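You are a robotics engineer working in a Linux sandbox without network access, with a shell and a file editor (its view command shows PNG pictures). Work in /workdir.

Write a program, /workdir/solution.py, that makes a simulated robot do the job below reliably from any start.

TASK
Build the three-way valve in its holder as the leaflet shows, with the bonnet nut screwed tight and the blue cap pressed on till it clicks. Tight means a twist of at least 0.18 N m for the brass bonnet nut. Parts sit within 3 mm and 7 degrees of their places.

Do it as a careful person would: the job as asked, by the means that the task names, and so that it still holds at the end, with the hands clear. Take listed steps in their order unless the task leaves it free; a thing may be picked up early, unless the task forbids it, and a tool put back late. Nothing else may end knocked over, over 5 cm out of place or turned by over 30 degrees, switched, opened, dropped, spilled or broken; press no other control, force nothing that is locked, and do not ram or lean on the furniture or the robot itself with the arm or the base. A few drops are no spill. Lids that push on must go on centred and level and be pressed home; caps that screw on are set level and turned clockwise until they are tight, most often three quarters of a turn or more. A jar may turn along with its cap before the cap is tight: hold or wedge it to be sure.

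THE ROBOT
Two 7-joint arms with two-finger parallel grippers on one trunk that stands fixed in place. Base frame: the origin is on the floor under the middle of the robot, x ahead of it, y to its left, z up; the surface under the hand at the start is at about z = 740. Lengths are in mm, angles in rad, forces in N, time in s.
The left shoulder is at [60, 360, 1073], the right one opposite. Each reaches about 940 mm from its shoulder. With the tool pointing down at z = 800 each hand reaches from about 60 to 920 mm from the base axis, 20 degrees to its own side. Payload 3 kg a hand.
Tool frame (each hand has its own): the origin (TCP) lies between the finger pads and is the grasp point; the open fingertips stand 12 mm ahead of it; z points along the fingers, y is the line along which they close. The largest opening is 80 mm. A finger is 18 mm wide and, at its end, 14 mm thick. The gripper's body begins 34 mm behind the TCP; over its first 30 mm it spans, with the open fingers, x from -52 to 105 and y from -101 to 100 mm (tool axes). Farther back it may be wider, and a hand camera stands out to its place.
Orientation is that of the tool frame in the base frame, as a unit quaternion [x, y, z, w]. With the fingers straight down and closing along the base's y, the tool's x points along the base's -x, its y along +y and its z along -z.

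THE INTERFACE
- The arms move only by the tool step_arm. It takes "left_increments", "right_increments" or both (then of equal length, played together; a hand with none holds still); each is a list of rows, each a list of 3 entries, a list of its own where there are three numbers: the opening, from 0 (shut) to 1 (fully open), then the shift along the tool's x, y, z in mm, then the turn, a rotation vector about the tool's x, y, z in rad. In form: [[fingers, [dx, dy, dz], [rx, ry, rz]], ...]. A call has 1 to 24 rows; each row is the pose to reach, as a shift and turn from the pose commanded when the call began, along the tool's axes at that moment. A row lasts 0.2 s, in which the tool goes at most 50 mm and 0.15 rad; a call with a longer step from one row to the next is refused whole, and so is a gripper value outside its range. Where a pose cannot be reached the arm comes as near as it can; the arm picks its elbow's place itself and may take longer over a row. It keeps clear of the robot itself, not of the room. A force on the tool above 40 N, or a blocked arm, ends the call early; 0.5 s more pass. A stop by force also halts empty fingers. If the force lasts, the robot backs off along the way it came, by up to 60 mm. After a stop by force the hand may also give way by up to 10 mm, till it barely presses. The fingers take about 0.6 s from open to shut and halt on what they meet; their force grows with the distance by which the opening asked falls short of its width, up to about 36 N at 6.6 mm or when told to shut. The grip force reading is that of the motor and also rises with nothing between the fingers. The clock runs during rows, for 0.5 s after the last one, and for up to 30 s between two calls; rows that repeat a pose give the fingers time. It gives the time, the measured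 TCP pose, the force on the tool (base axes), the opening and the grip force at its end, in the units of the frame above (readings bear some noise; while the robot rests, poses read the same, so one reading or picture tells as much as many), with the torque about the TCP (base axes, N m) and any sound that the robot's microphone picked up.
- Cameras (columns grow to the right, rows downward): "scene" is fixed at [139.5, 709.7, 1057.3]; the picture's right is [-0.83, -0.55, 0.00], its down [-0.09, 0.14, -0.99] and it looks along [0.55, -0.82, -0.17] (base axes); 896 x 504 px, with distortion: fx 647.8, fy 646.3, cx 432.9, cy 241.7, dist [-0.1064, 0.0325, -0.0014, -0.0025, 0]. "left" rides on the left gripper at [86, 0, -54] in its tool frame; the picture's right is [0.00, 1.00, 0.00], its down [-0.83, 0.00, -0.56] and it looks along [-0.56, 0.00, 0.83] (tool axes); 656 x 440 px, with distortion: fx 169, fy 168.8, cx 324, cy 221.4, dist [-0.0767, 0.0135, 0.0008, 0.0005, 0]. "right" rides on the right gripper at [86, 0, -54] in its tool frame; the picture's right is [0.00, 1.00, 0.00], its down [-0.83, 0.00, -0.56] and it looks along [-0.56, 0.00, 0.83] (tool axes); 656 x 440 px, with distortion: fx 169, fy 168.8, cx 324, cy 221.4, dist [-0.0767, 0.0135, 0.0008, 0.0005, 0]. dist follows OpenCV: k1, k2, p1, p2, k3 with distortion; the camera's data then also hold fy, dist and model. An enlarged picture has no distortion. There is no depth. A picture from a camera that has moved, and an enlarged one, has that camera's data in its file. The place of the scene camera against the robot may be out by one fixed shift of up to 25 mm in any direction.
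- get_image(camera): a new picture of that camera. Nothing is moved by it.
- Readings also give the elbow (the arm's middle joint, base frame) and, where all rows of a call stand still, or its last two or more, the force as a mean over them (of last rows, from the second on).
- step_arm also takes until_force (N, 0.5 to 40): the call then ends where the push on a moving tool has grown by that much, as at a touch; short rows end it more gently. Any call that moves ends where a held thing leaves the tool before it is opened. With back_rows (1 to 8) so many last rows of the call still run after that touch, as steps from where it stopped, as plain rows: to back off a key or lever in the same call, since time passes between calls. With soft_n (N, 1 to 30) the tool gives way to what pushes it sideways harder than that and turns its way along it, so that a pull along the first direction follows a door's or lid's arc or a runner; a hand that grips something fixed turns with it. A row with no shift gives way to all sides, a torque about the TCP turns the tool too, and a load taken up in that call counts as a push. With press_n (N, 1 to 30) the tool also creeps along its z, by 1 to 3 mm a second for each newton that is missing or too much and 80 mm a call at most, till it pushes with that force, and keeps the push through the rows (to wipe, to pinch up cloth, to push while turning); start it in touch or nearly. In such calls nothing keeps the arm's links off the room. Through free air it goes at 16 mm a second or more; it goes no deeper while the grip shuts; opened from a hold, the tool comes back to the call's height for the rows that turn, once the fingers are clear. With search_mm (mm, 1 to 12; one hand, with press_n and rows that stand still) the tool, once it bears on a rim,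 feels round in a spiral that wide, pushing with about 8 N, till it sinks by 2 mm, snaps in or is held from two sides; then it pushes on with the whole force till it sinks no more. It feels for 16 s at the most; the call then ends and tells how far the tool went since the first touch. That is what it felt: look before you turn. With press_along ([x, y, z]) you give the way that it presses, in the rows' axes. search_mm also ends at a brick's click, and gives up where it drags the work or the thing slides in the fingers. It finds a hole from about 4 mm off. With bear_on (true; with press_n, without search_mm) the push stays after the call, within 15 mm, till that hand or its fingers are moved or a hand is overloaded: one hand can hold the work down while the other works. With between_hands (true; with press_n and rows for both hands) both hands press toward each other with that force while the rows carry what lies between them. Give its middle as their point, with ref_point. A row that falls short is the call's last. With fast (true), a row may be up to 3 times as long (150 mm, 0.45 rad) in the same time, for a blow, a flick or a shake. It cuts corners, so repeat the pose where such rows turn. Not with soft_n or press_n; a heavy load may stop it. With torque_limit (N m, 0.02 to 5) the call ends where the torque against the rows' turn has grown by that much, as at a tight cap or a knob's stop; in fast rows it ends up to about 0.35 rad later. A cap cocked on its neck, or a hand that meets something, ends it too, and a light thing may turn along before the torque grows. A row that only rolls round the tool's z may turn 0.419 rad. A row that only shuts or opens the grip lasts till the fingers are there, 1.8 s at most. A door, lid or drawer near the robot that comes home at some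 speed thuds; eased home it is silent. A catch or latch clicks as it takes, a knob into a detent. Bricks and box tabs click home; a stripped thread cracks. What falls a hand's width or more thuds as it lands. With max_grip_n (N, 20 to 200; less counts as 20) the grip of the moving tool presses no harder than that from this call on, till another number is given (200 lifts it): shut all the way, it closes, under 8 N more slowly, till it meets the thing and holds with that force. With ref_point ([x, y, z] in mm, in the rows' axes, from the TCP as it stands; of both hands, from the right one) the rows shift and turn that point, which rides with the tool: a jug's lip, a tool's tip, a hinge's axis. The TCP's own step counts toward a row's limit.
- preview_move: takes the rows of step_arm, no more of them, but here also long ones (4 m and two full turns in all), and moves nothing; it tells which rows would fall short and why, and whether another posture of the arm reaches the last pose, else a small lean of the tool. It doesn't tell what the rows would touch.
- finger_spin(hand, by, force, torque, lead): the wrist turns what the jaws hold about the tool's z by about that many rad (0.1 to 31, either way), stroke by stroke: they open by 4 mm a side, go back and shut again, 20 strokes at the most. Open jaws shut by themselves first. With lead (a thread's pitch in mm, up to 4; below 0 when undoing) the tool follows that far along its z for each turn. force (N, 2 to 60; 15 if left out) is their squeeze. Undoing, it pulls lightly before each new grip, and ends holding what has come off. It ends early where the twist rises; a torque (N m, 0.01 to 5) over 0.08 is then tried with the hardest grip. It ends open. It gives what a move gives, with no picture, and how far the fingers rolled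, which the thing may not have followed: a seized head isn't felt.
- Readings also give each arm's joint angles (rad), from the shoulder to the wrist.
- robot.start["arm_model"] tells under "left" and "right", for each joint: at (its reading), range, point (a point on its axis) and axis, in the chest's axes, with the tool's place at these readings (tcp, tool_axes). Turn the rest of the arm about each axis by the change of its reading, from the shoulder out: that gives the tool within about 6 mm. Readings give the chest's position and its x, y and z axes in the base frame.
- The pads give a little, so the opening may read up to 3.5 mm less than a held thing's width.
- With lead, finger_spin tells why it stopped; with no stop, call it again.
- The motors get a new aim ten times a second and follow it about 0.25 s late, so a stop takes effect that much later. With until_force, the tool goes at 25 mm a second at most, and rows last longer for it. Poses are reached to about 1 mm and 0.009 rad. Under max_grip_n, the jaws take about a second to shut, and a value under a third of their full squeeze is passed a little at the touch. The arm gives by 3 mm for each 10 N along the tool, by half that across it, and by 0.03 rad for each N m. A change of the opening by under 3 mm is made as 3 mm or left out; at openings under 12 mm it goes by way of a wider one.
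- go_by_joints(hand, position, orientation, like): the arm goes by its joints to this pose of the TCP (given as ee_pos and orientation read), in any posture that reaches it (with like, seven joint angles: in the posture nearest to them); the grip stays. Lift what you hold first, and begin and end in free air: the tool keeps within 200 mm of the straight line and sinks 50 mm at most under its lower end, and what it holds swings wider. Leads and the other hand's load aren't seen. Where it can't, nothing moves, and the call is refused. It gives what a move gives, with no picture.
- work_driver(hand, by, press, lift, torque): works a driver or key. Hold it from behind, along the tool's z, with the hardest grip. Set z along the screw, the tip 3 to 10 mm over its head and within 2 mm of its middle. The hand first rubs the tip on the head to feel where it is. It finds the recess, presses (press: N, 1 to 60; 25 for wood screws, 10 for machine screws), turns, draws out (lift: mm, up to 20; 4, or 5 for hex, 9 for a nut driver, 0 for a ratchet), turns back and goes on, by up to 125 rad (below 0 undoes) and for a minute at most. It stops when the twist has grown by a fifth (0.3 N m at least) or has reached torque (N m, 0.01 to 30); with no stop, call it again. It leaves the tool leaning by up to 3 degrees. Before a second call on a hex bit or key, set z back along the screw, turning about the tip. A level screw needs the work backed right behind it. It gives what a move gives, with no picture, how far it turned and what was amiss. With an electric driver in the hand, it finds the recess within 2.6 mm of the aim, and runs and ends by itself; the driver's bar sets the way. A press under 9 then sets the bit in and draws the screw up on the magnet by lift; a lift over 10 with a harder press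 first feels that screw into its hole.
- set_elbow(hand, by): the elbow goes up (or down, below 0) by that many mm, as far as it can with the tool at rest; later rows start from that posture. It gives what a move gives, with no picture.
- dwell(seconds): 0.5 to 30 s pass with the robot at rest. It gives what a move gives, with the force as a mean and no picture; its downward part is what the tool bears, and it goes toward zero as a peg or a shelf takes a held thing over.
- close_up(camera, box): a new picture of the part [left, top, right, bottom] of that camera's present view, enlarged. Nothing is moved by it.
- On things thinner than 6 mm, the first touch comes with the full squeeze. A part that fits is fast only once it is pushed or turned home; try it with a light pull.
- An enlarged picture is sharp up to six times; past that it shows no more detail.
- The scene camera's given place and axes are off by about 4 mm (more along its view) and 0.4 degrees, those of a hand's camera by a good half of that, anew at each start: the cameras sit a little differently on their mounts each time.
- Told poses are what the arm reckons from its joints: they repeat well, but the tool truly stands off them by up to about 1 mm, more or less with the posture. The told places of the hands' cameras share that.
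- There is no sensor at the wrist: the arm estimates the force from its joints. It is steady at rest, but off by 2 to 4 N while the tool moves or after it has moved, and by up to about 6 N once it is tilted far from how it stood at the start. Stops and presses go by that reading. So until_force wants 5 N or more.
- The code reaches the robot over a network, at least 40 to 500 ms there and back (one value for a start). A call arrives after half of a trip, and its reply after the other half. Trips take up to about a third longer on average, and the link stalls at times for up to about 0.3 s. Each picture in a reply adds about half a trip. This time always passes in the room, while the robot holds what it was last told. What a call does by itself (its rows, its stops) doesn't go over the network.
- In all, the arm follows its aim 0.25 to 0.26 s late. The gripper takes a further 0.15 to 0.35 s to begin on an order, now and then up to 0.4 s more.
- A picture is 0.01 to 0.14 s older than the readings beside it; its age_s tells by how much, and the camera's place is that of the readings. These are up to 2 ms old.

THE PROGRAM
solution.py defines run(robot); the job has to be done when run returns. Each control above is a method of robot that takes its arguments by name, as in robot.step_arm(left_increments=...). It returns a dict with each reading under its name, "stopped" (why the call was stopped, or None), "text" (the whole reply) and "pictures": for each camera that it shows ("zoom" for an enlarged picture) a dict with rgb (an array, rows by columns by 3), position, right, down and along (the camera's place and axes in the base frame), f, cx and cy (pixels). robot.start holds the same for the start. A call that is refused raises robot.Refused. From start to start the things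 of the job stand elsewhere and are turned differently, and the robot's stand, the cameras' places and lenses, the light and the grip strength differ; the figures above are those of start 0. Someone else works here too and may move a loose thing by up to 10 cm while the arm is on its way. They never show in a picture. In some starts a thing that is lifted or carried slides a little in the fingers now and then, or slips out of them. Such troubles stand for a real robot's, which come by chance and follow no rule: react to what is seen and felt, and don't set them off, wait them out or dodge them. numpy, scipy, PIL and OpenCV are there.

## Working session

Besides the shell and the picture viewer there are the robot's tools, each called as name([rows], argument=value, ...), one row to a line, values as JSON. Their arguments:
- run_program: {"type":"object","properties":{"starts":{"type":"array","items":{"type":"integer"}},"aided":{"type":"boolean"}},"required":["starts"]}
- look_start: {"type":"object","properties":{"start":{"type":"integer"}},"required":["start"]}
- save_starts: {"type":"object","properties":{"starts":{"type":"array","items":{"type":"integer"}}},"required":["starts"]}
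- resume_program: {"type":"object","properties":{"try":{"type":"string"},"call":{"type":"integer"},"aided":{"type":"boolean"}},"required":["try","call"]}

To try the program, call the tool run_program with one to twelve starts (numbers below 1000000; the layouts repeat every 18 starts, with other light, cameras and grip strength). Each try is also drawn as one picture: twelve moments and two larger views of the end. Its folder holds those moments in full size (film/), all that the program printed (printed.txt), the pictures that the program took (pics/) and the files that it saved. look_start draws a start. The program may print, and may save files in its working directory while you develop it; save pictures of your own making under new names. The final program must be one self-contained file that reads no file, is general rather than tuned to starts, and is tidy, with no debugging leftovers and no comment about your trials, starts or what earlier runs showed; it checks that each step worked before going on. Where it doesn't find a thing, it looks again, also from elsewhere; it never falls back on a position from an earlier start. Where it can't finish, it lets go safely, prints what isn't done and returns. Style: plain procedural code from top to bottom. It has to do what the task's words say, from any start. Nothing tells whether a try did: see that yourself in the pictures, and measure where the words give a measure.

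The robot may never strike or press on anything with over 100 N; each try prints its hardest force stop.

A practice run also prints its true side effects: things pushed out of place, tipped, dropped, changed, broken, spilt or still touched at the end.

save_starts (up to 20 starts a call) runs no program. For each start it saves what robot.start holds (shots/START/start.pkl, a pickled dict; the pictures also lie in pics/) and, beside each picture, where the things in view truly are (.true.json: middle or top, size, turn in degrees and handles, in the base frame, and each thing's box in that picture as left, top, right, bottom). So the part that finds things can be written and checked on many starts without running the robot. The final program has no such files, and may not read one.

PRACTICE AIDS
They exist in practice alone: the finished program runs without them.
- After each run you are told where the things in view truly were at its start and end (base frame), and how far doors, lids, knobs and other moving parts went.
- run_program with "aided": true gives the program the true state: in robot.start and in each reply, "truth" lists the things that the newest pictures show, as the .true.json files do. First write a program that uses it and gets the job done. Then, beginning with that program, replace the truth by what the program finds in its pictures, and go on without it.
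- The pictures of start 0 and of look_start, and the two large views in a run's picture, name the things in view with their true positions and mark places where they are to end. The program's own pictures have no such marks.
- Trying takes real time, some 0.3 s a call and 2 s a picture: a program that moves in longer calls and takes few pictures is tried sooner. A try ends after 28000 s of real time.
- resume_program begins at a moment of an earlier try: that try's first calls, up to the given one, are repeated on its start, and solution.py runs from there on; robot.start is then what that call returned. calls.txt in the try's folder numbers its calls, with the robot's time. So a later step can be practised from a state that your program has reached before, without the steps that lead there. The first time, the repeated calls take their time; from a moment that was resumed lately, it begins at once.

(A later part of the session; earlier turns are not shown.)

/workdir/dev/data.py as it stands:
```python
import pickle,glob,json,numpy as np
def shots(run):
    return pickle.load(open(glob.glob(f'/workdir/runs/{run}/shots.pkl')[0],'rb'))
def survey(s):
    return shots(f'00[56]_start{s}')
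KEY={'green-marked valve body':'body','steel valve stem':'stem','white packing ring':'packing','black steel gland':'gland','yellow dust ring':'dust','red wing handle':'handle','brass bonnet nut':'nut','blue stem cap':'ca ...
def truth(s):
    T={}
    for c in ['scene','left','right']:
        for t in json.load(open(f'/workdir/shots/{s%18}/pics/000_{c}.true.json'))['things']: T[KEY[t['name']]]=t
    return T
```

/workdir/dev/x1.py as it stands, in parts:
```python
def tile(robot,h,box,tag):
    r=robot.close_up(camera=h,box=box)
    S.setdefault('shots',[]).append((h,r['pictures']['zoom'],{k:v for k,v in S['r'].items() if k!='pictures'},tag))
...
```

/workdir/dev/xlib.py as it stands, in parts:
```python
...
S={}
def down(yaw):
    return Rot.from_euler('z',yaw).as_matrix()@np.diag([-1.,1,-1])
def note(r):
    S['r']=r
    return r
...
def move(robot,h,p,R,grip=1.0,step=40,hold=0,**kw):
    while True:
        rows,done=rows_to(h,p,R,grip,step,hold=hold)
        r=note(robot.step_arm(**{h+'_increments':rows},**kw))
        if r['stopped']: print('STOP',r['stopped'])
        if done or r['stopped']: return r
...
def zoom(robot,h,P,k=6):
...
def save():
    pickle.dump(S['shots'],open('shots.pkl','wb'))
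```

View /tmp/a.png

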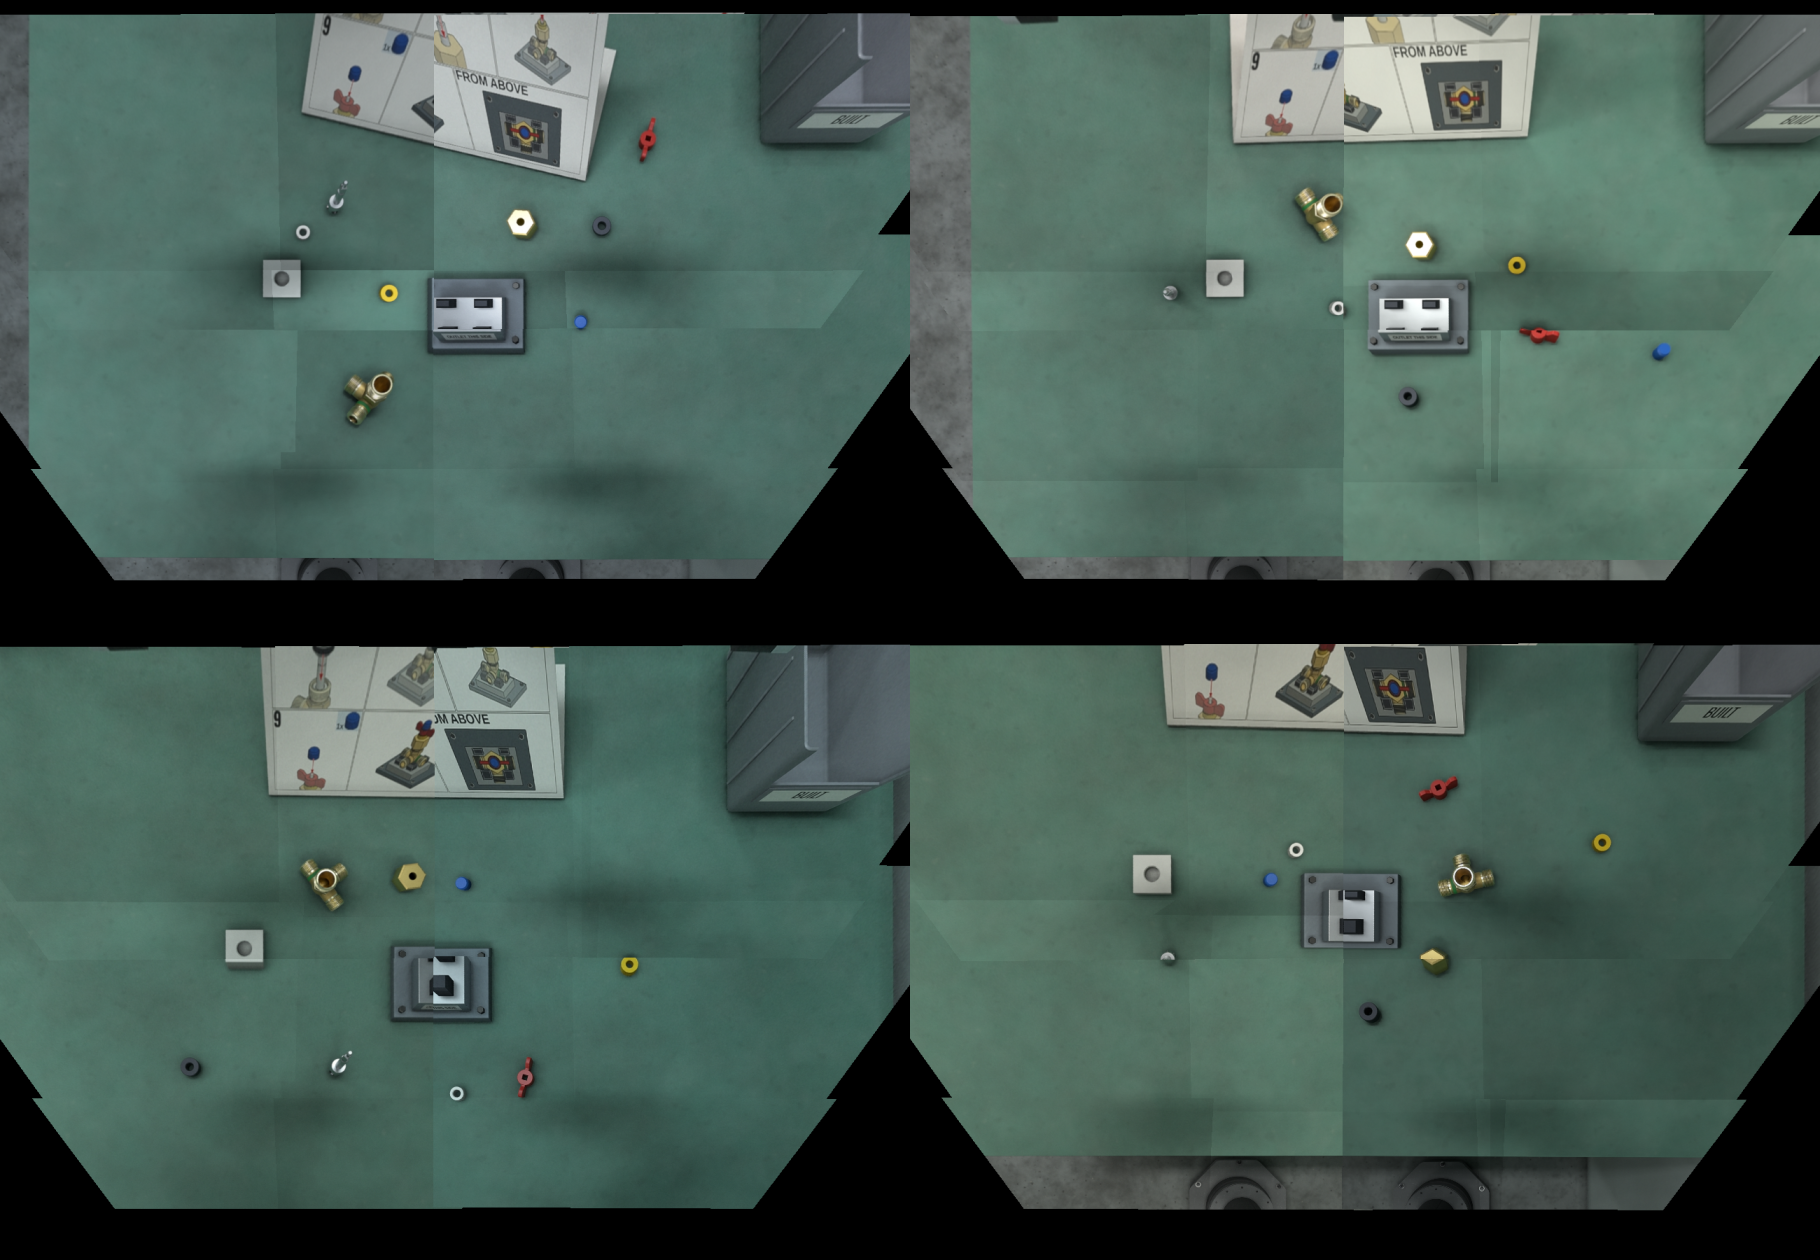

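```bash
cd /workdir; cat > dev/o2.py <<'EOF'
import sys;sys.path.insert(0,'/workdir/dev')
from xlib import *;from data import *
np.set_printoptions(precision=3,suppress=True,linewidth=150)
def rel(h,z,r):
    p=np.array(r[h+'_ee_pos']);R=Rot.from_quat(r[h+'_orientation']).as_matrix()
    C=np.stack([z['right'],z['down'],z['along']],1)
    a=np.radians(34.2);M=np.array([[0,1,0],[-np.cos(a),0,-np.sin(a)],[-np.sin(a),0,np.cos(a)]]).T
    Rt=C@M.T
    return np.r_[Rt.T@(z['position']-p),np.degrees(Rot.from_matrix(R.T@Rt).as_rotvec())]
for s in range(6):
    for hh in ['left','right']:
        A=np.array([rel(h,z,r) for h,z,r,t in survey(s) if h==hh])
        print(s,hh,A.mean(0),A.std(0))
for h,z,r,t in shots('004_start0'): print(h,rel(h,z,r),r[h+'_ee_pos'],r[h+'_orientation'])
print([ (z['f'],z['cx'],z['cy']) for h,z,r,t in survey(0)[:4]+survey(0)[-6:]])
EOF
python3 dev/o2.py; python3 - <<'EOF'
import sys;sys.path.insert(0,'/workdir/dev')
from data import *;import cv2
o=[np.hstack([z['rgb'] for h,z,r,t in survey(s) if t[0]=='finger' and h=='left']) for s in (1,8)]
cv2.imwrite('/tmp/a.png',np.vstack(o)[...,::-1])
EOF
```

```text
0 left [ 85.265  -0.325 -55.019   0.018  -0.028  -0.049] [0.229 0.126 0.521 0.005 0.05  0.008]
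0 right [ 84.932   0.654 -54.853   0.013  -0.056  -0.063] [0.051 0.041 0.37  0.012 0.156 0.015]
1 left [ 84.985   0.154 -55.451  -0.003  -0.034  -0.003] [0.15  0.085 0.123 0.007 0.014 0.012]
1 right [ 85.875   0.951 -55.411  -0.026  -0.116   0.011] [0.365 0.287 0.451 0.037 0.054 0.008]
2 left [ 85.344  -0.292 -55.      0.086   0.029  -0.074] [0.2   0.143 0.087 0.005 0.016 0.008]
2 right [ 85.275   0.458 -54.82    0.073  -0.051  -0.122] [0.108 0.19  0.192 0.061 0.117 0.04 ]
3 left [ 85.103   0.165 -55.316   0.051  -0.046   0.033] [0.231 0.137 0.234 0.004 0.005 0.006]
3 right [ 85.873   0.911 -54.663   0.042   0.      0.017] [0.091 0.053 0.567 0.034 0.008 0.008]
4 left [ 85.635  -0.599 -55.331   0.045   0.02    0.045] [0.356 0.154 0.171 0.01  0.01  0.017]
4 right [ 84.355  -0.169 -55.172   0.052  -0.006   0.055] [0.182 0.173 0.249 0.018 0.06  0.023]
5 left [ 84.936   0.027 -55.085   0.128   0.017  -0.02 ] [0.207 0.364 0.37  0.038 0.011 0.025]
5 right [ 85.821   0.604 -54.716   0.064  -0.012  -0.019] [0.275 0.115 0.18  0.013 0.118 0.049]
right [ 84.973   0.601 -55.007  -0.064  -0.062  -0.005] [898.7, -105.3, 1009.0] [0.091, 0.968, -0.022, 0.231]
right [ 84.965   0.603 -55.012  -0.067  -0.064  -0.004] [898.7, -105.3, 1009.0] [0.091, 0.968, -0.022, 0.231]
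right [ 84.925   0.603 -55.107  -0.071  -0.065  -0.003] [898.7, -105.3, 1009.0] [0.091, 0.968, -0.022, 0.231]
right [ 84.926   0.603 -55.109  -0.069  -0.066  -0.002] [898.7, -105.3, 1009.0] [0.091, 0.968, -0.022, 0.231]
left [ 85.839   0.011 -54.361   0.031   0.07   -0.07 ] [804.2, 126.1, 800.6] [-0.706, 0.708, 0.002, 0.001]
left [ 85.299  -0.166 -55.066   0.04   -0.111  -0.039] [804.4, 126.3, 799.9] [-0.003, 1.0, 0.0, 0.0]
left [ 85.441  -0.115 -54.333  -0.037  -0.116  -0.03 ] [805.0, 126.7, 801.6] [0.707, 0.707, 0.003, 0.001]
left [ 85.974   0.359 -54.522  -0.025   0.044   0.022] [804.8, 126.3, 800.5] [1.0, 0.001, 0.003, 0.0]
left [ 85.731   0.052 -55.321  -0.036  -0.05   -0.117] [766.8, 169.7, 784.9] [0.251, 0.968, 0.002, -0.001]
left [ 85.344   0.039 -54.645  -0.052  -0.07   -0.02 ] [679.5, 47.3, 765.7] [0.248, 0.969, -0.001, 0.0]
left [ 85.278   0.    -54.968  -0.002  -0.148  -0.046] [533.8, 85.6, 810.0] [0.248, 0.969, -0.001, -0.003]
right [ 85.415   0.092 -54.494   0.042   0.032  -0.024] [779.0, -147.3, 775.9] [-0.004, 1.0, 0.002, 0.002]
right [ 85.088   0.522 -55.131  -0.005  -0.135  -0.014] [775.4, -259.4, 764.4] [0.003, 1.0, 0.001, -0.001]
right [ 85.522   0.641 -54.406   0.     -0.101   0.013] [640.6, -228.8, 765.7] [0.002, 1.0, 0.0, -0.002]
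right [ 85.456   1.018 -54.949  -0.073  -0.074  -0.031] [866.2, -325.0, 858.8] [0.344, 0.939, 0.0, -0.001]
right [ 84.999   0.853 -55.195  -0.061  -0.11    0.013] [600.3, -300.1, 880.1] [-0.002, 1.0, -0.003, -0.001]
right [ 85.073   0.643 -55.035  -0.003  -0.051  -0.101] [600.0, -299.4, 880.2] [0.003, 1.0, 0.0, -0.002]
right [ 85.257   0.654 -55.374   0.061  -0.022  -0.028] [600.5, -300.2, 879.3] [-0.002, 1.0, 0.003, 0.002]
right [ 85.144   0.602 -55.068  -0.012  -0.189  -0.035] [599.1, -299.8, 880.5] [-0.002, 1.0, 0.0, -0.003]
[(464.9, 619.7, 686.9), (465.8, 37.6, 687.4), (498.8, 637.8, 301.9), (501.1, 18.3, 302.2), (909.0, 839.6, -165.6), (912.3, -184.0, -166.3), (909.0, 839.6, -165.6), (912.3, -184.0, -166.3), (962.8, 328.5, -174.9), (962.8, 328.5, -174.9)]
```

View /tmp/a.png

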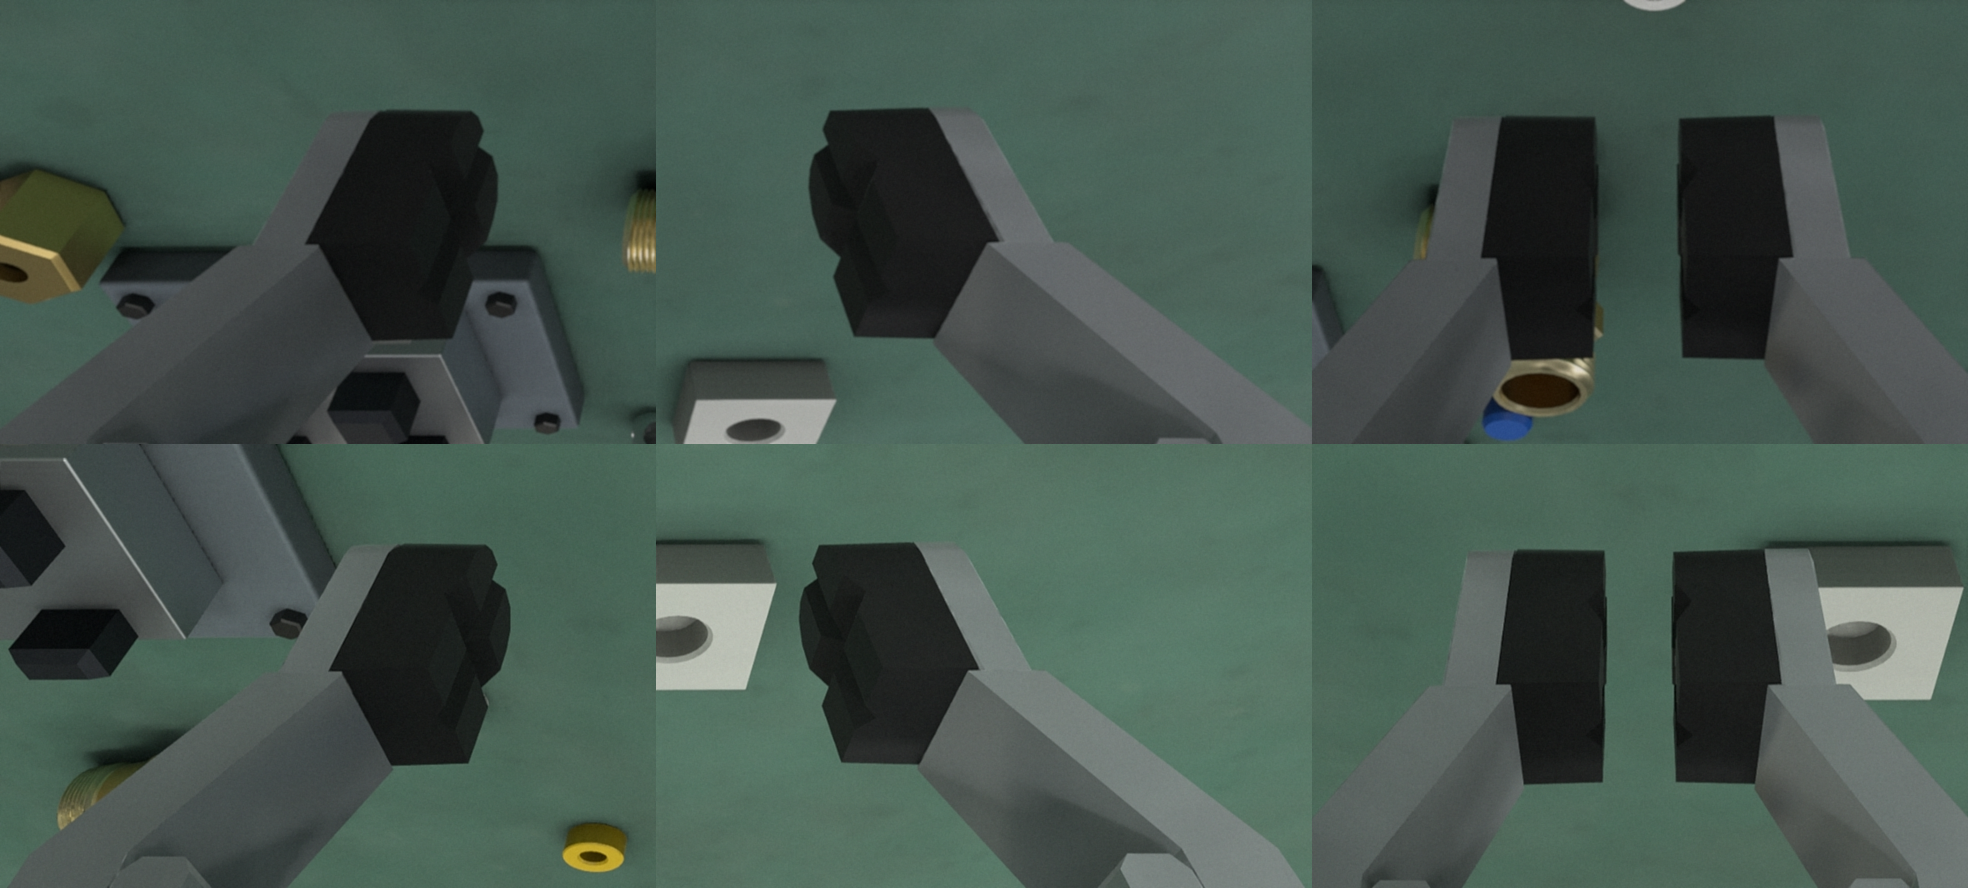

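```bash
cd /workdir; mkdir -p src; cat > src/20_fit.py <<'EOF'
# ---------------------------------------------------------------- poses

def unit(v):
    return v / np.linalg.norm(v, axis=-1, keepdims=True)


def turn(vector):
    return Rotation.from_rotvec(np.asarray(vector, float)).as_matrix()


def pose_of(position=(0, 0, 0), axes=None):
    pose = np.eye(4)
    pose[:3, 3] = position
    if axes is not None:
        pose[:3, :3] = axes
    return pose


def upright(x, y, z, yaw=0.0):
    return pose_of((x, y, z), turn([0, 0, yaw]))


def shifted(pose, shift):
    """The pose moved along the axes of the frame that it is given in."""
    return pose_of(shift) @ pose


def carry(pose, points):
    return np.asarray(points, float) @ pose[:3, :3].T + pose[:3, 3]


def wrap(angle, period=2 * np.pi):
    return (angle + period / 2) % period - period / 2


def yaw_of(pose):
    return np.arctan2(pose[1, 0] - pose[0, 1], pose[0, 0] + pose[1, 1])


def lean_of(pose):
    return np.arccos(np.clip(pose[2, 2], -1, 1))


# ---------------------------------------------------------------- solid models

def solid(profile, sides=None, pose=None, hole=False):
    """Round about z, with (radius, z) as its profile; or a prism whose sides stand out by the profile."""
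    return {"profile": np.array(profile, float), "sides": sides, "hole": hole,
            "pose": np.eye(4) if pose is None else pose}


def polygon(distances, phase=0.0):
    angles = phase + 2 * np.pi * np.arange(len(distances)) / len(distances)
    return np.stack([np.cos(angles), np.sin(angles)], 1), np.array(distances, float)


def block(x, y, z, chamfer=0.0):
    """A box over the given ranges, with its top edges chamfered."""
    profile = [(0, z[0]), (0, z[1] - chamfer)] + ([(-chamfer, z[1])] if chamfer else [])
    return solid(profile, polygon([x[1], y[1], -x[0], -y[0]]))


def placed(model, pose):
    return [dict(part, pose=pose @ part["pose"]) for part in model]


def inside(model, points, slack=0.15):
    filled = np.zeros(points.shape[:-1], bool)
    hollow = np.zeros(points.shape[:-1], bool)
    for part in model:
        local = carry(np.linalg.inv(part["pose"]), points)
        if part["sides"] is None:
            out = np.hypot(local[..., 0], local[..., 1])
        else:
            out = (local[..., :2] @ part["sides"][0].T - part["sides"][1]).max(-1)
        radii, heights = part["profile"].T
        give = -slack if part["hole"] else slack
        within = (local[..., 2] > heights[0] + give) & (local[..., 2] < heights[-1] - give)
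        within &= out < np.interp(local[..., 2], heights, radii) - give
        if part["hole"]:
            hollow |= within
        else:
            filled |= within
    return filled & ~hollow


def solid_edges(part, eye, spacing):
    """Points and directions along the rims, corners and contours of one solid, in its own frame."""
    lines, points, tangents = [], [], []
    profile = part["profile"]
    if part["sides"] is None:
        for radius, z in profile:
            angles = np.linspace(0, 2 * np.pi, max(8, int(2 * np.pi * radius / spacing)), endpoint=False)
            points.append(np.stack([radius * np.cos(angles), radius * np.sin(angles), 0 * angles + z], 1))
            tangents.append(np.stack([-np.sin(angles), np.cos(angles), 0 * angles], 1))
        for (r0, z0), (r1, z1) in zip(profile[:-1], profile[1:]):
            if z1 - z0 < 0.5 or part["hole"]:
                continue
            cosine = (r0 + (r1 - r0) / (z1 - z0) * (eye[2] - z0)) / max(np.hypot(eye[0], eye[1]), 1e-6)
            if abs(cosine) < 1:
                for angle in np.arctan2(eye[1], eye[0]) + np.array([-1, 1]) * np.arccos(cosine):
                    c, s = np.cos(angle), np.sin(angle)
                    lines.append(([r0 * c, r0 * s, z0], [r1 * c, r1 * s, z1]))
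    else:
        normals, distances = part["sides"]
        pairs = np.stack([normals, np.roll(normals, -1, 0)], 1)
        loops = []
        for grown, z in profile:
            offsets = np.stack([distances, np.roll(distances, -1)], 1) + grown
            corners = np.linalg.solve(pairs, offsets[..., None])[..., 0]
            loops.append(np.column_stack([corners, np.full(len(corners), z)]))
            lines += zip(loops[-1], np.roll(loops[-1], -1, 0))
        for lower, upper in zip(loops[:-1], loops[1:]):
            lines += zip(lower, upper)
    line_points, line_tangents = along_lines(lines, spacing)
    return np.vstack(points + [line_points]), np.vstack(tangents + [line_tangents])


def along_lines(lines, spacing):
    points, tangents = [np.zeros((0, 3))], [np.zeros((0, 3))]
    for start, end in np.array(lines, float):
        count = int(np.linalg.norm(end - start) / spacing)
        if count:
            points.append(start + np.outer((np.arange(count) + 0.5) / count, end - start))
            tangents.append(np.tile(unit(end - start), (count, 1)))
    return np.vstack(points), np.vstack(tangents)


def hidden(model, points, eye):
    steps = np.cumsum(np.linspace(0.3, 2.7, 60))
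    return inside(model, points[:, None] + steps[:, None] * unit(eye - points)[:, None]).any(1)


def visible_edges(model, pose, view, spacing):
    """The edges of a model that a view shows, in the model's frame."""
    back = np.linalg.inv(pose)
    eye = carry(back, view["pose"][:3, 3])
    points, tangents = [], []
    for part in model:
        p, t = solid_edges(part, carry(np.linalg.inv(part["pose"]), eye), spacing)
        points.append(carry(part["pose"], p))
        tangents.append(t @ part["pose"][:3, :3].T)
    points, tangents = np.vstack(points), np.vstack(tangents)
    shown = in_picture(view, project(view, carry(pose, points)), 3)
    points, tangents = points[shown], tangents[shown]
    shown = ~hidden(model, points, eye)
    for cover in view["covers"]:
        shown &= ~hidden(placed(cover, back), points, eye)
    return points[shown], tangents[shown]


# ---------------------------------------------------------------- pictures

def project(view, points):
    local = carry(np.linalg.inv(view["pose"]), points)
    return view["f"] * local[..., :2] / np.maximum(local[..., 2:], 1.0) + view["centre"]


def in_picture(view, pixels, margin=0):
    return ((pixels > margin) & (pixels < np.array(view["image"].shape[1::-1]) - 1 - margin)).all(-1)


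def sample(image, pixels):
    flat = pixels.reshape(-1, 2).astype(np.float32)
    grid = np.pad(flat, ((0, -len(flat) % 1024 + 1024), (0, 0))).reshape(-1, 1024, 2)
    values = cv2.remap(image, grid, None, cv2.INTER_LINEAR, borderMode=cv2.BORDER_REPLICATE)
    return values.reshape((-1,) + image.shape[2:])[:len(flat)].reshape(pixels.shape[:-1] + image.shape[2:])


def projected_edges(view, pose, points, tangents):
    """Pixels and picture normals of model edges."""
    pixels = project(view, carry(pose, points))
    along = unit(project(view, carry(pose, points + 0.05 * tangents)) - pixels + 1e-9)
    return pixels, np.stack([-along[..., 1], along[..., 0]], -1)


def nearest_edges(view, pixels, normals, reach):
    """How far along each normal the picture has an edge, and a weight that is 0 where it has none."""
    offsets = np.arange(-reach - 1.5, reach + 1.6, 0.5)
    along = np.stack([normals[:, 1], -normals[:, 0]], 1)
    line = pixels[:, None] + offsets[:, None] * normals[:, None]
    colours = sum(sample(view["image"], line + k * along[:, None]) for k in (-1.5, 0, 1.5)) / 3
    change = np.linalg.norm(colours[:, 4:] - colours[:, :-4], axis=-1)
    level = colours[:, 2:-2].mean(-1)
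    before, here, after = change[:, :-2], change[:, 1:-1], change[:, 2:]
    offsets = offsets[3:-3]
    contrast = here / (level[:, 1:-1] + 40)
    peak = (here >= before) & (here > after) & (contrast > EDGE_CONTRAST)
    strength = np.minimum(contrast / (4 * EDGE_CONTRAST), 1)
    best = (peak * np.sqrt(contrast) * np.exp(-(offsets / reach) ** 2)).argmax(1)
    pick = (np.arange(len(pixels)), best)
    fine = 0.25 * (before[pick] - after[pick]) / np.minimum(before[pick] - 2 * here[pick] + after[pick], -1e-6)
    return offsets[best] + fine * peak[pick], strength[pick] * peak[pick]


def fit_edges(views, edges, pose, spread, reaches, prior=None):
    """Moves a pose till the edges lie on those of the pictures.

    edges(view, pose) gives the model's points and directions; spread holds how far the shifts and turns
    (along the frame's axes) may leave the prior. Returns the pose and the share of edges that were found.
    """
    prior = pose if prior is None else prior
    stiffness = 1 / np.maximum(spread, 1e-6) ** 2
    for number, reach in enumerate(reaches):
        if number % 3 == 0:
            shapes = [edges(view, pose) for view in views]
        slopes, gaps, weights = [np.zeros((0, 6))], [np.zeros(0)], [np.zeros(0)]
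        for view, (points, tangents) in zip(views, shapes):
            if not len(points):
                continue
            pixels, normals = projected_edges(view, pose, points, tangents)
            gap, weight = nearest_edges(view, pixels, normals, reach)
            spots = carry(pose, points)
            slope = np.stack([((project(view, spots + 0.01 * axis) - pixels) * normals).sum(1) / 0.01
                              for axis in np.eye(3)], 1)
            slopes.append(np.hstack([slope, np.cross(spots - pose[:3, 3], slope)]))
            gaps.append(gap)
            weights.append(weight)
        slope, gap, weight = np.vstack(slopes), np.concatenate(gaps), np.concatenate(weights)
        if len(gap) < 10:
            return pose, 0.0
        off = np.r_[pose[:3, 3] - prior[:3, 3], Rotation.from_matrix(pose[:3, :3] @ prior[:3, :3].T).as_rotvec()]
        step = np.zeros(6)
        for width in (0.6 * reach, 0.4 * reach, 0.25 * reach):
            trust = 0.1 * weight / (1 + ((gap - slope @ step) / max(width, 0.5)) ** 2) ** 2
            step = np.linalg.solve(slope.T @ (trust[:, None] * slope) + np.diag(stiffness),
                                   slope.T @ (trust * gap) - stiffness * off)
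        pose = pose_of(pose[:3, 3] + step[:3], turn(step[3:]) @ pose[:3, :3])
    return pose, float(np.mean((weight > 0) & (np.abs(gap - slope @ step) < 1.0)))
EOF
cat > dev/base.py <<'EOF'
import sys;sys.path.insert(0,'/workdir/dev')
import numpy as np, cv2
from scipy.spatial.transform import Rotation
from scipy.optimize import least_squares
from data import *
np.set_printoptions(precision=3,suppress=True,linewidth=170)
EDGE_CONTRAST=0.03
exec(open('/workdir/src/20_fit.py').read())
_a=np.radians(34.25)
MOUNT=pose_of([85.3,0,-55],np.array([[0,1,0],[-np.cos(_a),0,-np.sin(_a)],[-np.sin(_a),0,np.cos(_a)]]).T)
def told(z):
    C=np.stack([z['right'],z['down'],z['along']],1)
    return pose_of(z['position'],Rotation.from_matrix(C).as_matrix())
def mkview(z,pose,covers=()):
    return dict(pose=pose,f=z['f'],centre=np.array([z['cx'],z['cy']]),image=cv2.GaussianBlur(z['rgb'].astype(np.float32),(0,0),0.7),covers=list(covers),rgb=z['rgb'])
def overlay(view,pts,k=1,gain=1.0,im=None,col=(255,0,255)):
    if im is None:
        im=np.clip(255*(view['image']/255)**(1/gain),0,255).astype(np.uint8)
        im=cv2.resize(im,None,fx=k,fy=k,interpolation=cv2.INTER_CUBIC)
    for u,v in project(view,pts):
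        if abs(u)<5000 and abs(v)<5000: cv2.circle(im,(int(round(((u+.5)*k-.5)*16)),int(round(((v+.5)*k-.5)*16))),10,col,-1,cv2.LINE_AA,4)
    return im
def show(ims,cols=3,out='/tmp/a.png'):
    h=max(i.shape[0] for i in ims);w=max(i.shape[1] for i in ims)
    M=np.zeros((h*((len(ims)+cols-1)//cols),w*cols,3),np.uint8)
    for k,i in enumerate(ims): M[k//cols*h:k//cols*h+i.shape[0],k%cols*w:k%cols*w+i.shape[1]]=i
    cv2.imwrite(out,M[...,::-1])
EOF
cat > dev/f1.py <<'EOF'
from base import *
# triangulate clicked finger corners (starts 1 and 8), nominal camera
for s,dy in [(1,0),(8,444)]:
    F=[(z,r[h+'_width']) for h,z,r,t in survey(s) if t[0]=='finger' and h=='left']
    pts={1:dict(base_out=[(306,243),(1000,241),(1482,257),(1792,257)],far_out=[(370,339),(935,337),(1511,358),(1765,358)],far_in=[(452,337),(855,336),(1594,357),(1682,357)],tip_out=[(378,112),(930,108),(1502,117),(1774,116)],tip_in=[(474,112),(830,111),(1594,117),(1680,119)],g_tip=[(332,114),(975,112),(1455,119),(1822,119)],g_base=[(254,245),(1052,241),(1434,259),(1850,259)],knee=[(238,246),(1068,242),(1410,260),(1866,259)],arm_in=[(318,245),(989,243),(1497,259),(1779,259)]),
         8:dict(base_out=[(329,670),(980,669),(1496,684),(1781,684)],far_out=[(391,765),(919,763),(1523,783),(1755,782)],far_in=[(468,763),(842,762),(1602,781),(1676,781)],tip_out=[(396,546),(917,543),(1515,550),(1765,549)],tip_in=[(488,545),(819,546),(1604,551),(1674,552)])}[s]
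    for n,uv in pts.items():
        def res(p):
            o=[]
            for (u,v),k,sg in zip(uv,[0,1,2,2],[-1,1,-1,1]):
                z,w=F[k];V=mkview(z,pose_of(p[3:4]*np.array([0,1,0]))@MOUNT)
                o+=list(project(V,np.array([p[0],sg*(w/2+p[1]),p[2]]))-[u-656*k,v-dy])
            return o
        r=least_squares(res,np.zeros(4));print(s,n,r.x,np.abs(r.fun).max())
EOF
cd dev; python3 f1.py
```

```text
1 base_out [ 6.21   9.292 -6.337  0.328] 1.6820541207142128
1 far_out [-10.649   8.055  -6.558   0.331] 1.6069764962822433
1 far_in [-11.242  -0.021  -6.136   0.277] 1.3977154999847698
1 tip_out [5.366 9.536 9.503 0.269] 2.3276203615635893
1 tip_in [ 2.734  0.178 11.428  0.429] 1.2065435379603002
1 g_tip [ 5.266 14.354  9.231  0.271] 1.6669785273757896
1 g_base [ 6.479 13.868 -6.649  0.099] 3.154496055385664
1 knee [ 5.825 15.771 -6.319  0.288] 2.8776008695559767
1 arm_in [ 6.418  8.003 -6.658  0.257] 1.6283931698414449
8 base_out [ 4.222  9.364 -3.424  0.199] 1.375120676115614
8 far_out [-12.84    8.08   -3.533   0.162] 1.720557677661759
8 far_in [-13.376   0.083  -3.095   0.156] 1.1746047454802238
8 tip_out [ 3.785  9.462 12.145  0.033] 2.286342796426851
8 tip_in [ 1.1    0.1   14.147  0.245] 0.80063781694912
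```

```bash
cd /workdir; cat >> src/20_fit.py <<'EOF'


def edge_field(view, blur):
    """The direction of the picture's edges as a doubled angle, spread over so many pixels."""
    blur = max(1, int(round(blur)))
    if blur not in view["fields"]:
        image = view["image"]
        gx, gy = (cv2.Sobel(image, cv2.CV_32F, dx, 1 - dx) / 4 for dx in (1, 0))
        xx, yy, xy = (gx * gx).sum(2), (gy * gy).sum(2), (gx * gy).sum(2)
        floor = (3 * EDGE_CONTRAST * (image.mean(2) + 40)) ** 2
        field = np.dstack([xx - yy, 2 * xy]) / (xx + yy + floor)[..., None]
        view["fields"][blur] = cv2.GaussianBlur(field, (0, 0), blur) * np.hypot(blur, 1.5) / 1.5
    return view["fields"][blur]


def scan_edges(views, edges, pose, shifts, tolerance):
    """How well the edges match the pictures, from 0 to about 1, at each of these shifts of a pose."""
    total, count = np.zeros(len(shifts)), 0
    for view in views:
        points, tangents = edges(view, pose)
        if len(points) < 8:
            continue
        _, normals = projected_edges(view, pose, points, tangents)
        doubled = np.stack([normals[:, 0] ** 2 - normals[:, 1] ** 2, 2 * normals[:, 0] * normals[:, 1]], 1)
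        pixels = project(view, carry(pose, points) + shifts[:, None])
        field = edge_field(view, tolerance * pixels_per_mm(view, pose[:3, 3]))
        match = np.minimum((sample(field, pixels) * doubled).sum(-1), 1.0) * in_picture(view, pixels)
        total += match.sum(1)
        count += len(points)
    return total / max(count, 1)


def pixels_per_mm(view, point):
    return view["f"] / max(carry(np.linalg.inv(view["pose"]), point)[2], 30.0)


def grid(step, x, y, z=0.0):
    ranges = [step * np.arange(-int(r / step), int(r / step) + 1) for r in (x, y, z)]
    return np.stack(np.meshgrid(*ranges), -1).reshape(-1, 3)
EOF
sed -i 's/rgb=z\[.rgb.\])/rgb=z["rgb"],fields={})/' dev/base.py
cat > dev/f2.py <<'EOF'
from base import *
import time
L=np.array([[[8.0,1.5,10.0],[8.0,8.0,10.0]],[[8.5,9.33,-5.2],[8.1,9.5,9.0]],[[8.5,13.9,-4.5],[8.0,14.3,8.0]],[[-8.5,0.8,-5.5],[-8.5,7.3,-5.7]],[[8,8.02,-5.7],[-8,8.06,-5.7]]])
def fe(L,sp=0.5):
    def edges(view,pose):
        w=view['width']
        ls=np.concatenate([(L+[0,w/2,0])*[1,sg,1] for sg in(-1,1)])
        p,t=along_lines(ls,sp)
        ok=in_picture(view,project(view,carry(pose,p)),3)
        return p[ok],t[ok]
    return edges
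D=[]
for s in range(18):
    for hh in ['left','right']:
        V=[dict(mkview(z,MOUNT),width=r[h+'_width']) for h,z,r,t in survey(s) if t[0]=='finger' and h==hh]
        t0=time.time()
        G=grid(0.8,7,6,7);sc=scan_edges(V,fe(L,1.0),np.eye(4),G,0.5)
        P=pose_of(G[sc.argmax()])
        P,q=fit_edges(V,fe(L),P,np.array([9,9,9,.005,.005,.005]),[8,6,4,3,2,2])
        D.append([V,P])
        if s<3:print(s,hh,sc.max(),P[:3,3],np.degrees(Rotation.from_matrix(P[:3,:3]).as_rotvec()),q,time.time()-t0)
for it in range(4):
    # refine lines + poses jointly
    obs=[]
    for i,(V,P) in enumerate(D):
        for v in V:
            for sg in(-1,1):
                for k,l in enumerate(L):
                    f=np.linspace(.05,.95,14)[:,None]
                    p=((l[0]+f*(l[1]-l[0]))+[0,v['width']/2,0])*[1,sg,1];t=np.tile(unit(l[1]-l[0])*[1,sg,1],(len(p),1))
                    px,n=projected_edges(v,P,p,t)
                    if not in_picture(v,px,4).all():continue
                    g,w=nearest_edges(v,px,n,3)
                    obs.append((i,v,sg,k,f,px+g[:,None]*n,n,w))
    def res(x):
        LL=L+x[:30].reshape(5,2,3);o=[]
        Ps=[pose_of(P[:3,3]+x[30+6*i:33+6*i],turn(x[33+6*i:36+6*i]/100)@P[:3,:3]) for i,(V,P) in enumerate(D)]
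        for i,v,sg,k,f,px,n,w in obs:
            l=LL[k];p=((l[0]+f*(l[1]-l[0]))+[0,v['width']/2,0])*[1,sg,1]
            o.append(((project(v,carry(Ps[i],p))-px)*n).sum(1)*w)
        rv=np.array([Rotation.from_matrix(P[:3,:3]).as_rotvec() for P in Ps]);tv=np.array([P[:3,3] for P in Ps])
        return np.concatenate(o+[x[:30]*1.0,rv.ravel()/.004,tv.mean(0)*.9,rv.mean(0)/.001*.9])
    x=np.zeros(30+6*len(D));r0=res(x);J=np.stack([(res(x+1e-3*e)-r0)/1e-3 for e in np.eye(len(x))],1)
    for _ in range(5):
        w=1/(1+((r0+J@x)/.7)**2);w[-(30+3*len(D)+6):]=1
        x=-np.linalg.solve(J.T@(w[:,None]*J),J.T@(w*r0))
    L=L+x[:30].reshape(5,2,3)
    for i,d in enumerate(D): d[1]=pose_of(d[1][:3,3]+x[30+6*i:33+6*i],turn(x[33+6*i:36+6*i]/100)@d[1][:3,:3])
    print('median res',np.median(np.abs(r0)),np.median(np.abs(r0+J@x)))
print(repr(L.round(2).tolist()))
A=[]
for V,P in D:
    P2,q=fit_edges(V,fe(L),P,np.array([9,9,9,.004,.004,.004]),[3,2,2],prior=np.eye(4))
    C=np.linalg.inv(P2)@MOUNT
    A.append(np.r_[P2[:3,3],np.degrees(Rotation.from_matrix(P2[:3,:3]).as_rotvec()),q,C[:3,3]-MOUNT[:3,3]])
A=np.array(A);print(A[:14]);print(A.mean(0),A.std(0),A[:,6].min());print(A[::2].mean(0),A[1::2].mean(0))
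V,P=D[2];show([overlay(v,carry(P,fe(L)(v,P)[0]),gain=1.6) for v in V])
EOF
cd dev; time python3 f2.py
```

```text
0 left 0.8775083346426628 [-1.338 -1.042  0.316] [0.123 0.017 0.179] 0.7149321266968326 0.36782002449035645
0 right 0.8601865217641907 [ 0.434  0.587 -1.787] [ 0.142  0.015 -0.174] 0.7342342342342343 0.35820794105529785
1 left 0.8616883333515172 [-2.234 -0.332 -0.801] [ 0.181 -0.012  0.09 ] 0.7545045045045045 0.35105443000793457
1 right 0.8122431143769807 [ 3.35   2.684 -5.263] [-0.067  0.007  0.026] 0.7545045045045045 0.3373851776123047
2 left 0.9247679249663506 [ 4.557 -1.445 -4.996] [-0.213 -0.008  0.23 ] 0.7342342342342343 0.34887170791625977
2 right 0.940773066482241 [-2.665  1.686 -1.369] [ 0.011 -0.026 -0.112] 0.6914414414414415 0.3596322536468506
median res 0.46233244985342103 0.2547834339404167
median res 0.2784864082932432 0.2706978758574675
median res 0.27516160905362674 0.2694100073135824
median res 0.2686359882354786 0.2674732958288705
[[[7.24, 1.5, 10.37], [7.39, 8.0, 10.42]], [[8.68, 9.43, -5.2], [8.56, 9.48, 9.01]], [[8.63, 14.37, -4.51], [8.55, 14.34, 8.02]], [[-8.62, 0.79, -5.91], [-8.67, 7.29, -6.06]], [[8.0, 8.04, -6.22], [-8.0, 8.03, -6.25]]]
[[-1.729 -1.035  0.845  0.129  0.006  0.146  0.937  1.737  0.688 -0.838]
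 [ 0.025  0.567 -1.242  0.114  0.025 -0.126  0.971 -0.    -0.487  1.28 ]
 [-2.614 -0.333 -0.286  0.181 -0.027  0.018  0.941  2.588  0.133  0.245]
 [ 2.904  2.672 -4.737 -0.089  0.017  0.134  0.98  -2.896 -2.787  4.757]
 [ 4.183 -1.409 -4.453 -0.173 -0.002  0.153  0.905 -4.181  1.346  4.455]
 [-3.066  1.682 -0.825  0.017 -0.011 -0.091  0.971  3.058 -1.558  0.808]
 [ 2.932 -0.163 -6.094 -0.003 -0.002  0.06   0.401 -2.934  0.079  6.092]
 [ 1.768 -0.126 -3.85  -0.096 -0.011 -0.112  0.957 -1.779  0.376  3.834]
 [-1.643  0.216  3.521  0.285 -0.008  0.094  0.948  1.634 -0.651 -3.531]
 [ 1.707 -0.894 -2.702  0.123  0.013 -0.021  0.849 -1.695  0.813  2.72 ]
 [-1.067  0.838  2.816 -0.033 -0.011 -0.116  0.962  1.058 -0.63  -2.832]
 [ 1.498  1.985 -1.509  0.12   0.005 -0.161  0.977 -1.488 -1.861  1.52 ]
 [-2.949  1.794  2.308 -0.192 -0.     0.111  0.941  2.945 -1.773 -2.314]
 [-0.162  0.122 -2.4    0.104 -0.012  0.031  0.948  0.15  -0.264  2.382]]
[-0.114  0.159 -0.239  0.017 -0.003  0.019  0.927  0.112 -0.206  0.235] [2.256 1.21  3.234 0.135 0.015 0.095 0.099 2.255 1.193 3.236] 0.4009009009009009
[-0.079  0.142 -0.09   0.011 -0.004  0.043  0.9    0.075 -0.219  0.084] [-0.15   0.177 -0.389  0.023 -0.002 -0.004  0.954  0.149 -0.194  0.387]
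real	0m36.090s
user	0m35.777s
sys	0m1.899s
```

```bash
cd /workdir; cat > dev/x1.py <<'EOF'
def tile(robot,h,box,tag):
    r=robot.close_up(camera=h,box=box)
    S.setdefault('shots',[]).append((h,r['pictures']['zoom'],{k:v for k,v in S['r'].items() if k!='pictures'},tag))
def look(robot,h,P,k,tag):
    zoom(robot,h,np.array(P,float),k); s=S['shots'].pop(); S['shots'].append(s[:3]+(tag,)); return s[1]
def cal(robot,h):
    for g in [0.1,1.0]:
        note(robot.step_arm(**{h+'_increments':[[g,[0,0,0],[0,0,0]]]*5}))
        for u in ([235,413] if g==1 else [324]):
            tile(robot,h,[u-55,252,u+55,326],('finger',g))
def run(robot):
    note(robot.start)
    T={t['name'].split()[-1] if 'ring' not in t['name'] else t['name'].split()[1]:t for t in robot.start['truth']}
    H=np.array([668,-80,770.])
    for h,park in [('right',[500,-330,950]),('left',[500,330,950])]:
        move(robot,h,[450,park[1]*.7,860],down(0));cal(robot,h)
        r=move(robot,h,H+[0,0,90],down(0))
        for i in range(4):
            z=look(robot,h,H,3,('settle',i));print(h,r['t'],r[h+'_ee_pos'],r[h+'_orientation'],z['position'],z['along'],z['right'])
            r=note(robot.dwell(seconds=0.5))
        if h=='right':
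          for d in [[.2,0,0],[.2,0,0],[.2,0,0],[.5,0,0],[-.5,0,0],[-.5,0,0],[0,.3,0],[0,.3,0],[0,-.3,0],[0,-.3,0],[0,0,.3],[0,0,.3],[0,0,-.3],[0,0,-.3],[0,0,10],[0,0,-10]]:
            r=note(robot.step_arm(**{h+'_increments':[[1.0,d,[0,0,0]]]*3}))
            z=look(robot,h,H,3,('small',d));print(d,r[h+'_ee_pos'],r[h+'_orientation'],z['position'],r[h+'_ft_force'])
        sg=1 if h=='right' else -1
        for yaw in [-80,0,80,170]:
            for dz in [110,60]:
                move(robot,h,H+[0,0,dz],down(np.radians(yaw*sg)),hold=3)
                look(robot,h,H,2.6 if dz>100 else 2.2,('holder',yaw*sg,dz))
        move(robot,h,H+[0,0,130],down(np.radians(80*sg)))
        move(robot,h,H+[0,0,130],down(0))
        for n in (['nut','gland','cap','handle'] if h=='right' else ['body','stem','packing','dust']):
            c=np.array(T[n]['centre'])
            for yaw,dz in {'body':[(0,85),(-90,70),(-180,70),(90,70)],'stem':[(0,70),(60,50)],'handle':[(0,70),(-60,70)]}.get(n,[(0,80),(-50*sg,35)]):
                p=c+[-60*(n=='handle'),0,dz+45*(n=='packing' and dz<40)]
                move(robot,h,[p[0],p[1],880],down(np.radians(yaw)))
                move(robot,h,p,down(np.radians(yaw)),hold=3)
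                look(robot,h,c,{'body':4,'stem':4}.get(n,6),(n,yaw,dz))
                move(robot,h,[p[0],p[1],880],down(np.radians(yaw)))
                if abs(yaw)>100: move(robot,h,[p[0],p[1],880],down(np.radians(yaw/3)))
        move(robot,h,park,down(0))
    save()
EOF
cat dev/xlib.py dev/x1.py > solution.py
```

```text
(no output)
```

run_program(starts=[0], aided=true)

```text
start 0: the program ran to its end; ended at 226 s after 173 calls; force stops 0; side effects: none; picture: runs/007_start0/film.png
truly, at the start (base frame, mm): green-marked valve body middle [534.0, 86.0, 765.0], turned 141.0 degrees; steel valve stem middle [804.0, 126.0, 778.0], turned -88.0 degrees; white packing ring middle [766.0, 170.0, 744.0], turned 7.0 degrees; black steel gland middle [775.0, -259.0, 746.0], turned -145.0 degrees; yellow dust ring middle [680.0, 48.0, 744.0], turned -59.0 degrees; red wing handle middle [896.0, -324.0, 748.0], turned 165.0 degrees; brass bonnet nut middle [778.0, -149.0, 751.0], turned 55.0 degrees; blue stem cap middle [641.0, -229.0, 746.0], turned 50.0 degrees; plug stand middle [700.0, 200.0, 747.0], turned -90.0 degrees
truly, at the end (base frame, mm): green-marked valve body middle [534.0, 86.0, 765.0], turned 141.0 degrees; steel valve stem middle [804.0, 126.0, 778.0], turned -88.0 degrees; white packing ring middle [766.0, 170.0, 744.0], turned 7.0 degrees; black steel gland middle [775.0, -259.0, 746.0], turned -145.0 degrees; yellow dust ring middle [680.0, 48.0, 744.0], turned -59.0 degrees; red wing handle middle [896.0, -324.0, 748.0], turned 165.0 degrees; brass bonnet nut middle [778.0, -149.0, 751.0], turned 55.0 degrees; blue stem cap middle [641.0, -229.0, 746.0], turned 50.0 degrees; plug stand middle [700.0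, 200.0, 747.0], turned -90.0 degrees
[ 5.628e-01 -1.000e-04 -8.266e-01] [-1.1e-03  1.0e+00 -9.0e-04]
right 11.0 [668.3, -80.0, 860.0] [0.0, 1.0, 0.0, 0.0] [583.2 -79.7 914.7] [ 5.638e-01  6.000e-04 -8.259e-01] [-0.001  1.     0.   ]
right 12.5 [668.3, -80.0, 860.0] [0.0, 1.0, 0.0, 0.0] [583.2 -79.7 914.7] [ 5.638e-01  6.000e-04 -8.259e-01] [-0.001  1.     0.   ]
right 14.0 [668.3, -80.0, 860.0] [0.0, 1.0, 0.0, 0.0] [583.2 -79.6 914.7] [ 5.638e-01  6.000e-04 -8.259e-01] [-0.001  1.     0.   ]
[0.2, 0, 0] [668.3, -80.0, 860.0] [0.0, 1.0, 0.0, 0.0] [583.2 -79.7 914.7] [0.3, -2.6, -0.5]
[0.2, 0, 0] [668.3, -80.0, 860.0] [0.0, 1.0, 0.0, 0.0] [583.2 -79.6 914.7] [0.3, -2.5, -0.5]
[0.2, 0, 0] [668.0, -79.4, 859.8] [0.0, 1.0, 0.0, 0.0] [582.8 -78.7 915. ] [0.9, -1.4, -0.7]
[0.5, 0, 0] [667.2, -79.7, 859.7] [0.0, 1.0, 0.0, 0.0] [582.1 -79.3 914.7] [-0.6, -1.7, 0.0]
[-0.5, 0, 0] [667.9, -79.5, 859.8] [0.0, 1.0, 0.0, 0.0] [582.6 -79.  914.9] [1.4, -1.4, 0.3]
[-0.5, 0, 0] [667.9, -79.5, 859.8] [0.0, 1.0, 0.0, 0.0] [582.6 -79.  914.9] [1.4, -1.6, 0.3]
[0, 0.3, 0] [667.9, -79.5, 859.9] [0.0, 1.0, 0.0, 0.0] [582.6 -79.  914.9] [1.4, -1.5, 0.3]
[0, 0.3, 0] [668.4, -79.0, 859.9] [0.0, 1.0, 0.0, 0.0] [583.7 -78.4 914.9] [0.8, -2.1, -0.4]
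[0, -0.3, 0] [668.5, -79.0, 859.9] [0.0, 1.0, 0.0, 0.0] [583.7 -78.4 914.9] [0.7, -2.1, -0.3]
[0, -0.3, 0] [668.5, -79.0, 859.9] [0.0, 1.0, 0.0, 0.0] [583.7 -78.4 914.9] [0.7, -2.2, -0.4]
[0, 0, 0.3] [668.5, -79.0, 860.0] [0.0, 1.0, 0.0, 0.0] [583.7 -78.4 914.9] [0.7, -2.1, -0.3]
[0, 0, 0.3] [668.4, -79.7, 859.3] [0.0, 1.0, 0.0, 0.0] [583.2 -78.9 914.1] [0.3, -1.9, -0.4]
[0, 0, -0.3] [668.4, -79.8, 859.3] [0.0, 1.0, 0.0, 0.0] [583.2 -78.9 914.1] [0.3, -1.8, -0.3]
[0, 0, -0.3] [668.4, -79.8, 859.3] [0.0, 1.0, 0.0, 0.0] [583.2 -78.9 914.1] [0.3, -1.9, -0.3]
[0, 0, 10] [668.3, -79.9, 849.9] [0.0, 1.0, 0.0, 0.0] [583.1 -79.3 904.8] [-1.2, -1.1, 2.2]
[0, 0, -10] [668.2, -80.0, 859.8] [0.0, 1.0, 0.0, 0.0] [583.1 -79.2 914.7] [1.3, 0.7, -0.4]
left 127.1 [667.9, -79.6, 860.7] [-0.001, 1.0, 0.001, -0.001] [582.  -80.  914.9] [ 0.5628  0.0012 -0.8266] [-1.2e-03  1.0e+00  7.0e-04]
left 128.6 [667.4, -79.5, 860.1] [0.0, 1.0, 0.0, 0.0] [582.2 -79.7 915.1] [ 5.641e-01  4.000e-04 -8.258e-01] [-1.6e-03  1.0e+00 -7.0e-04]
left 130.1 [667.4, -79.5, 860.1] [0.0, 1.0, 0.0, 0.0] [582.2 -79.8 915.1] [ 5.640e-01  4.000e-04 -8.258e-01] [-1.6e-03  1.0e+00 -7.0e-04]
left 131.6 [667.4, -79.5, 860.1] [0.0, 1.0, 0.0, 0.0] [582.2 -79.8 915.1] [ 5.640e-01  4.000e-04 -8.258e-01] [-1.6e-03  1.0e+00 -6.0e-04]
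```

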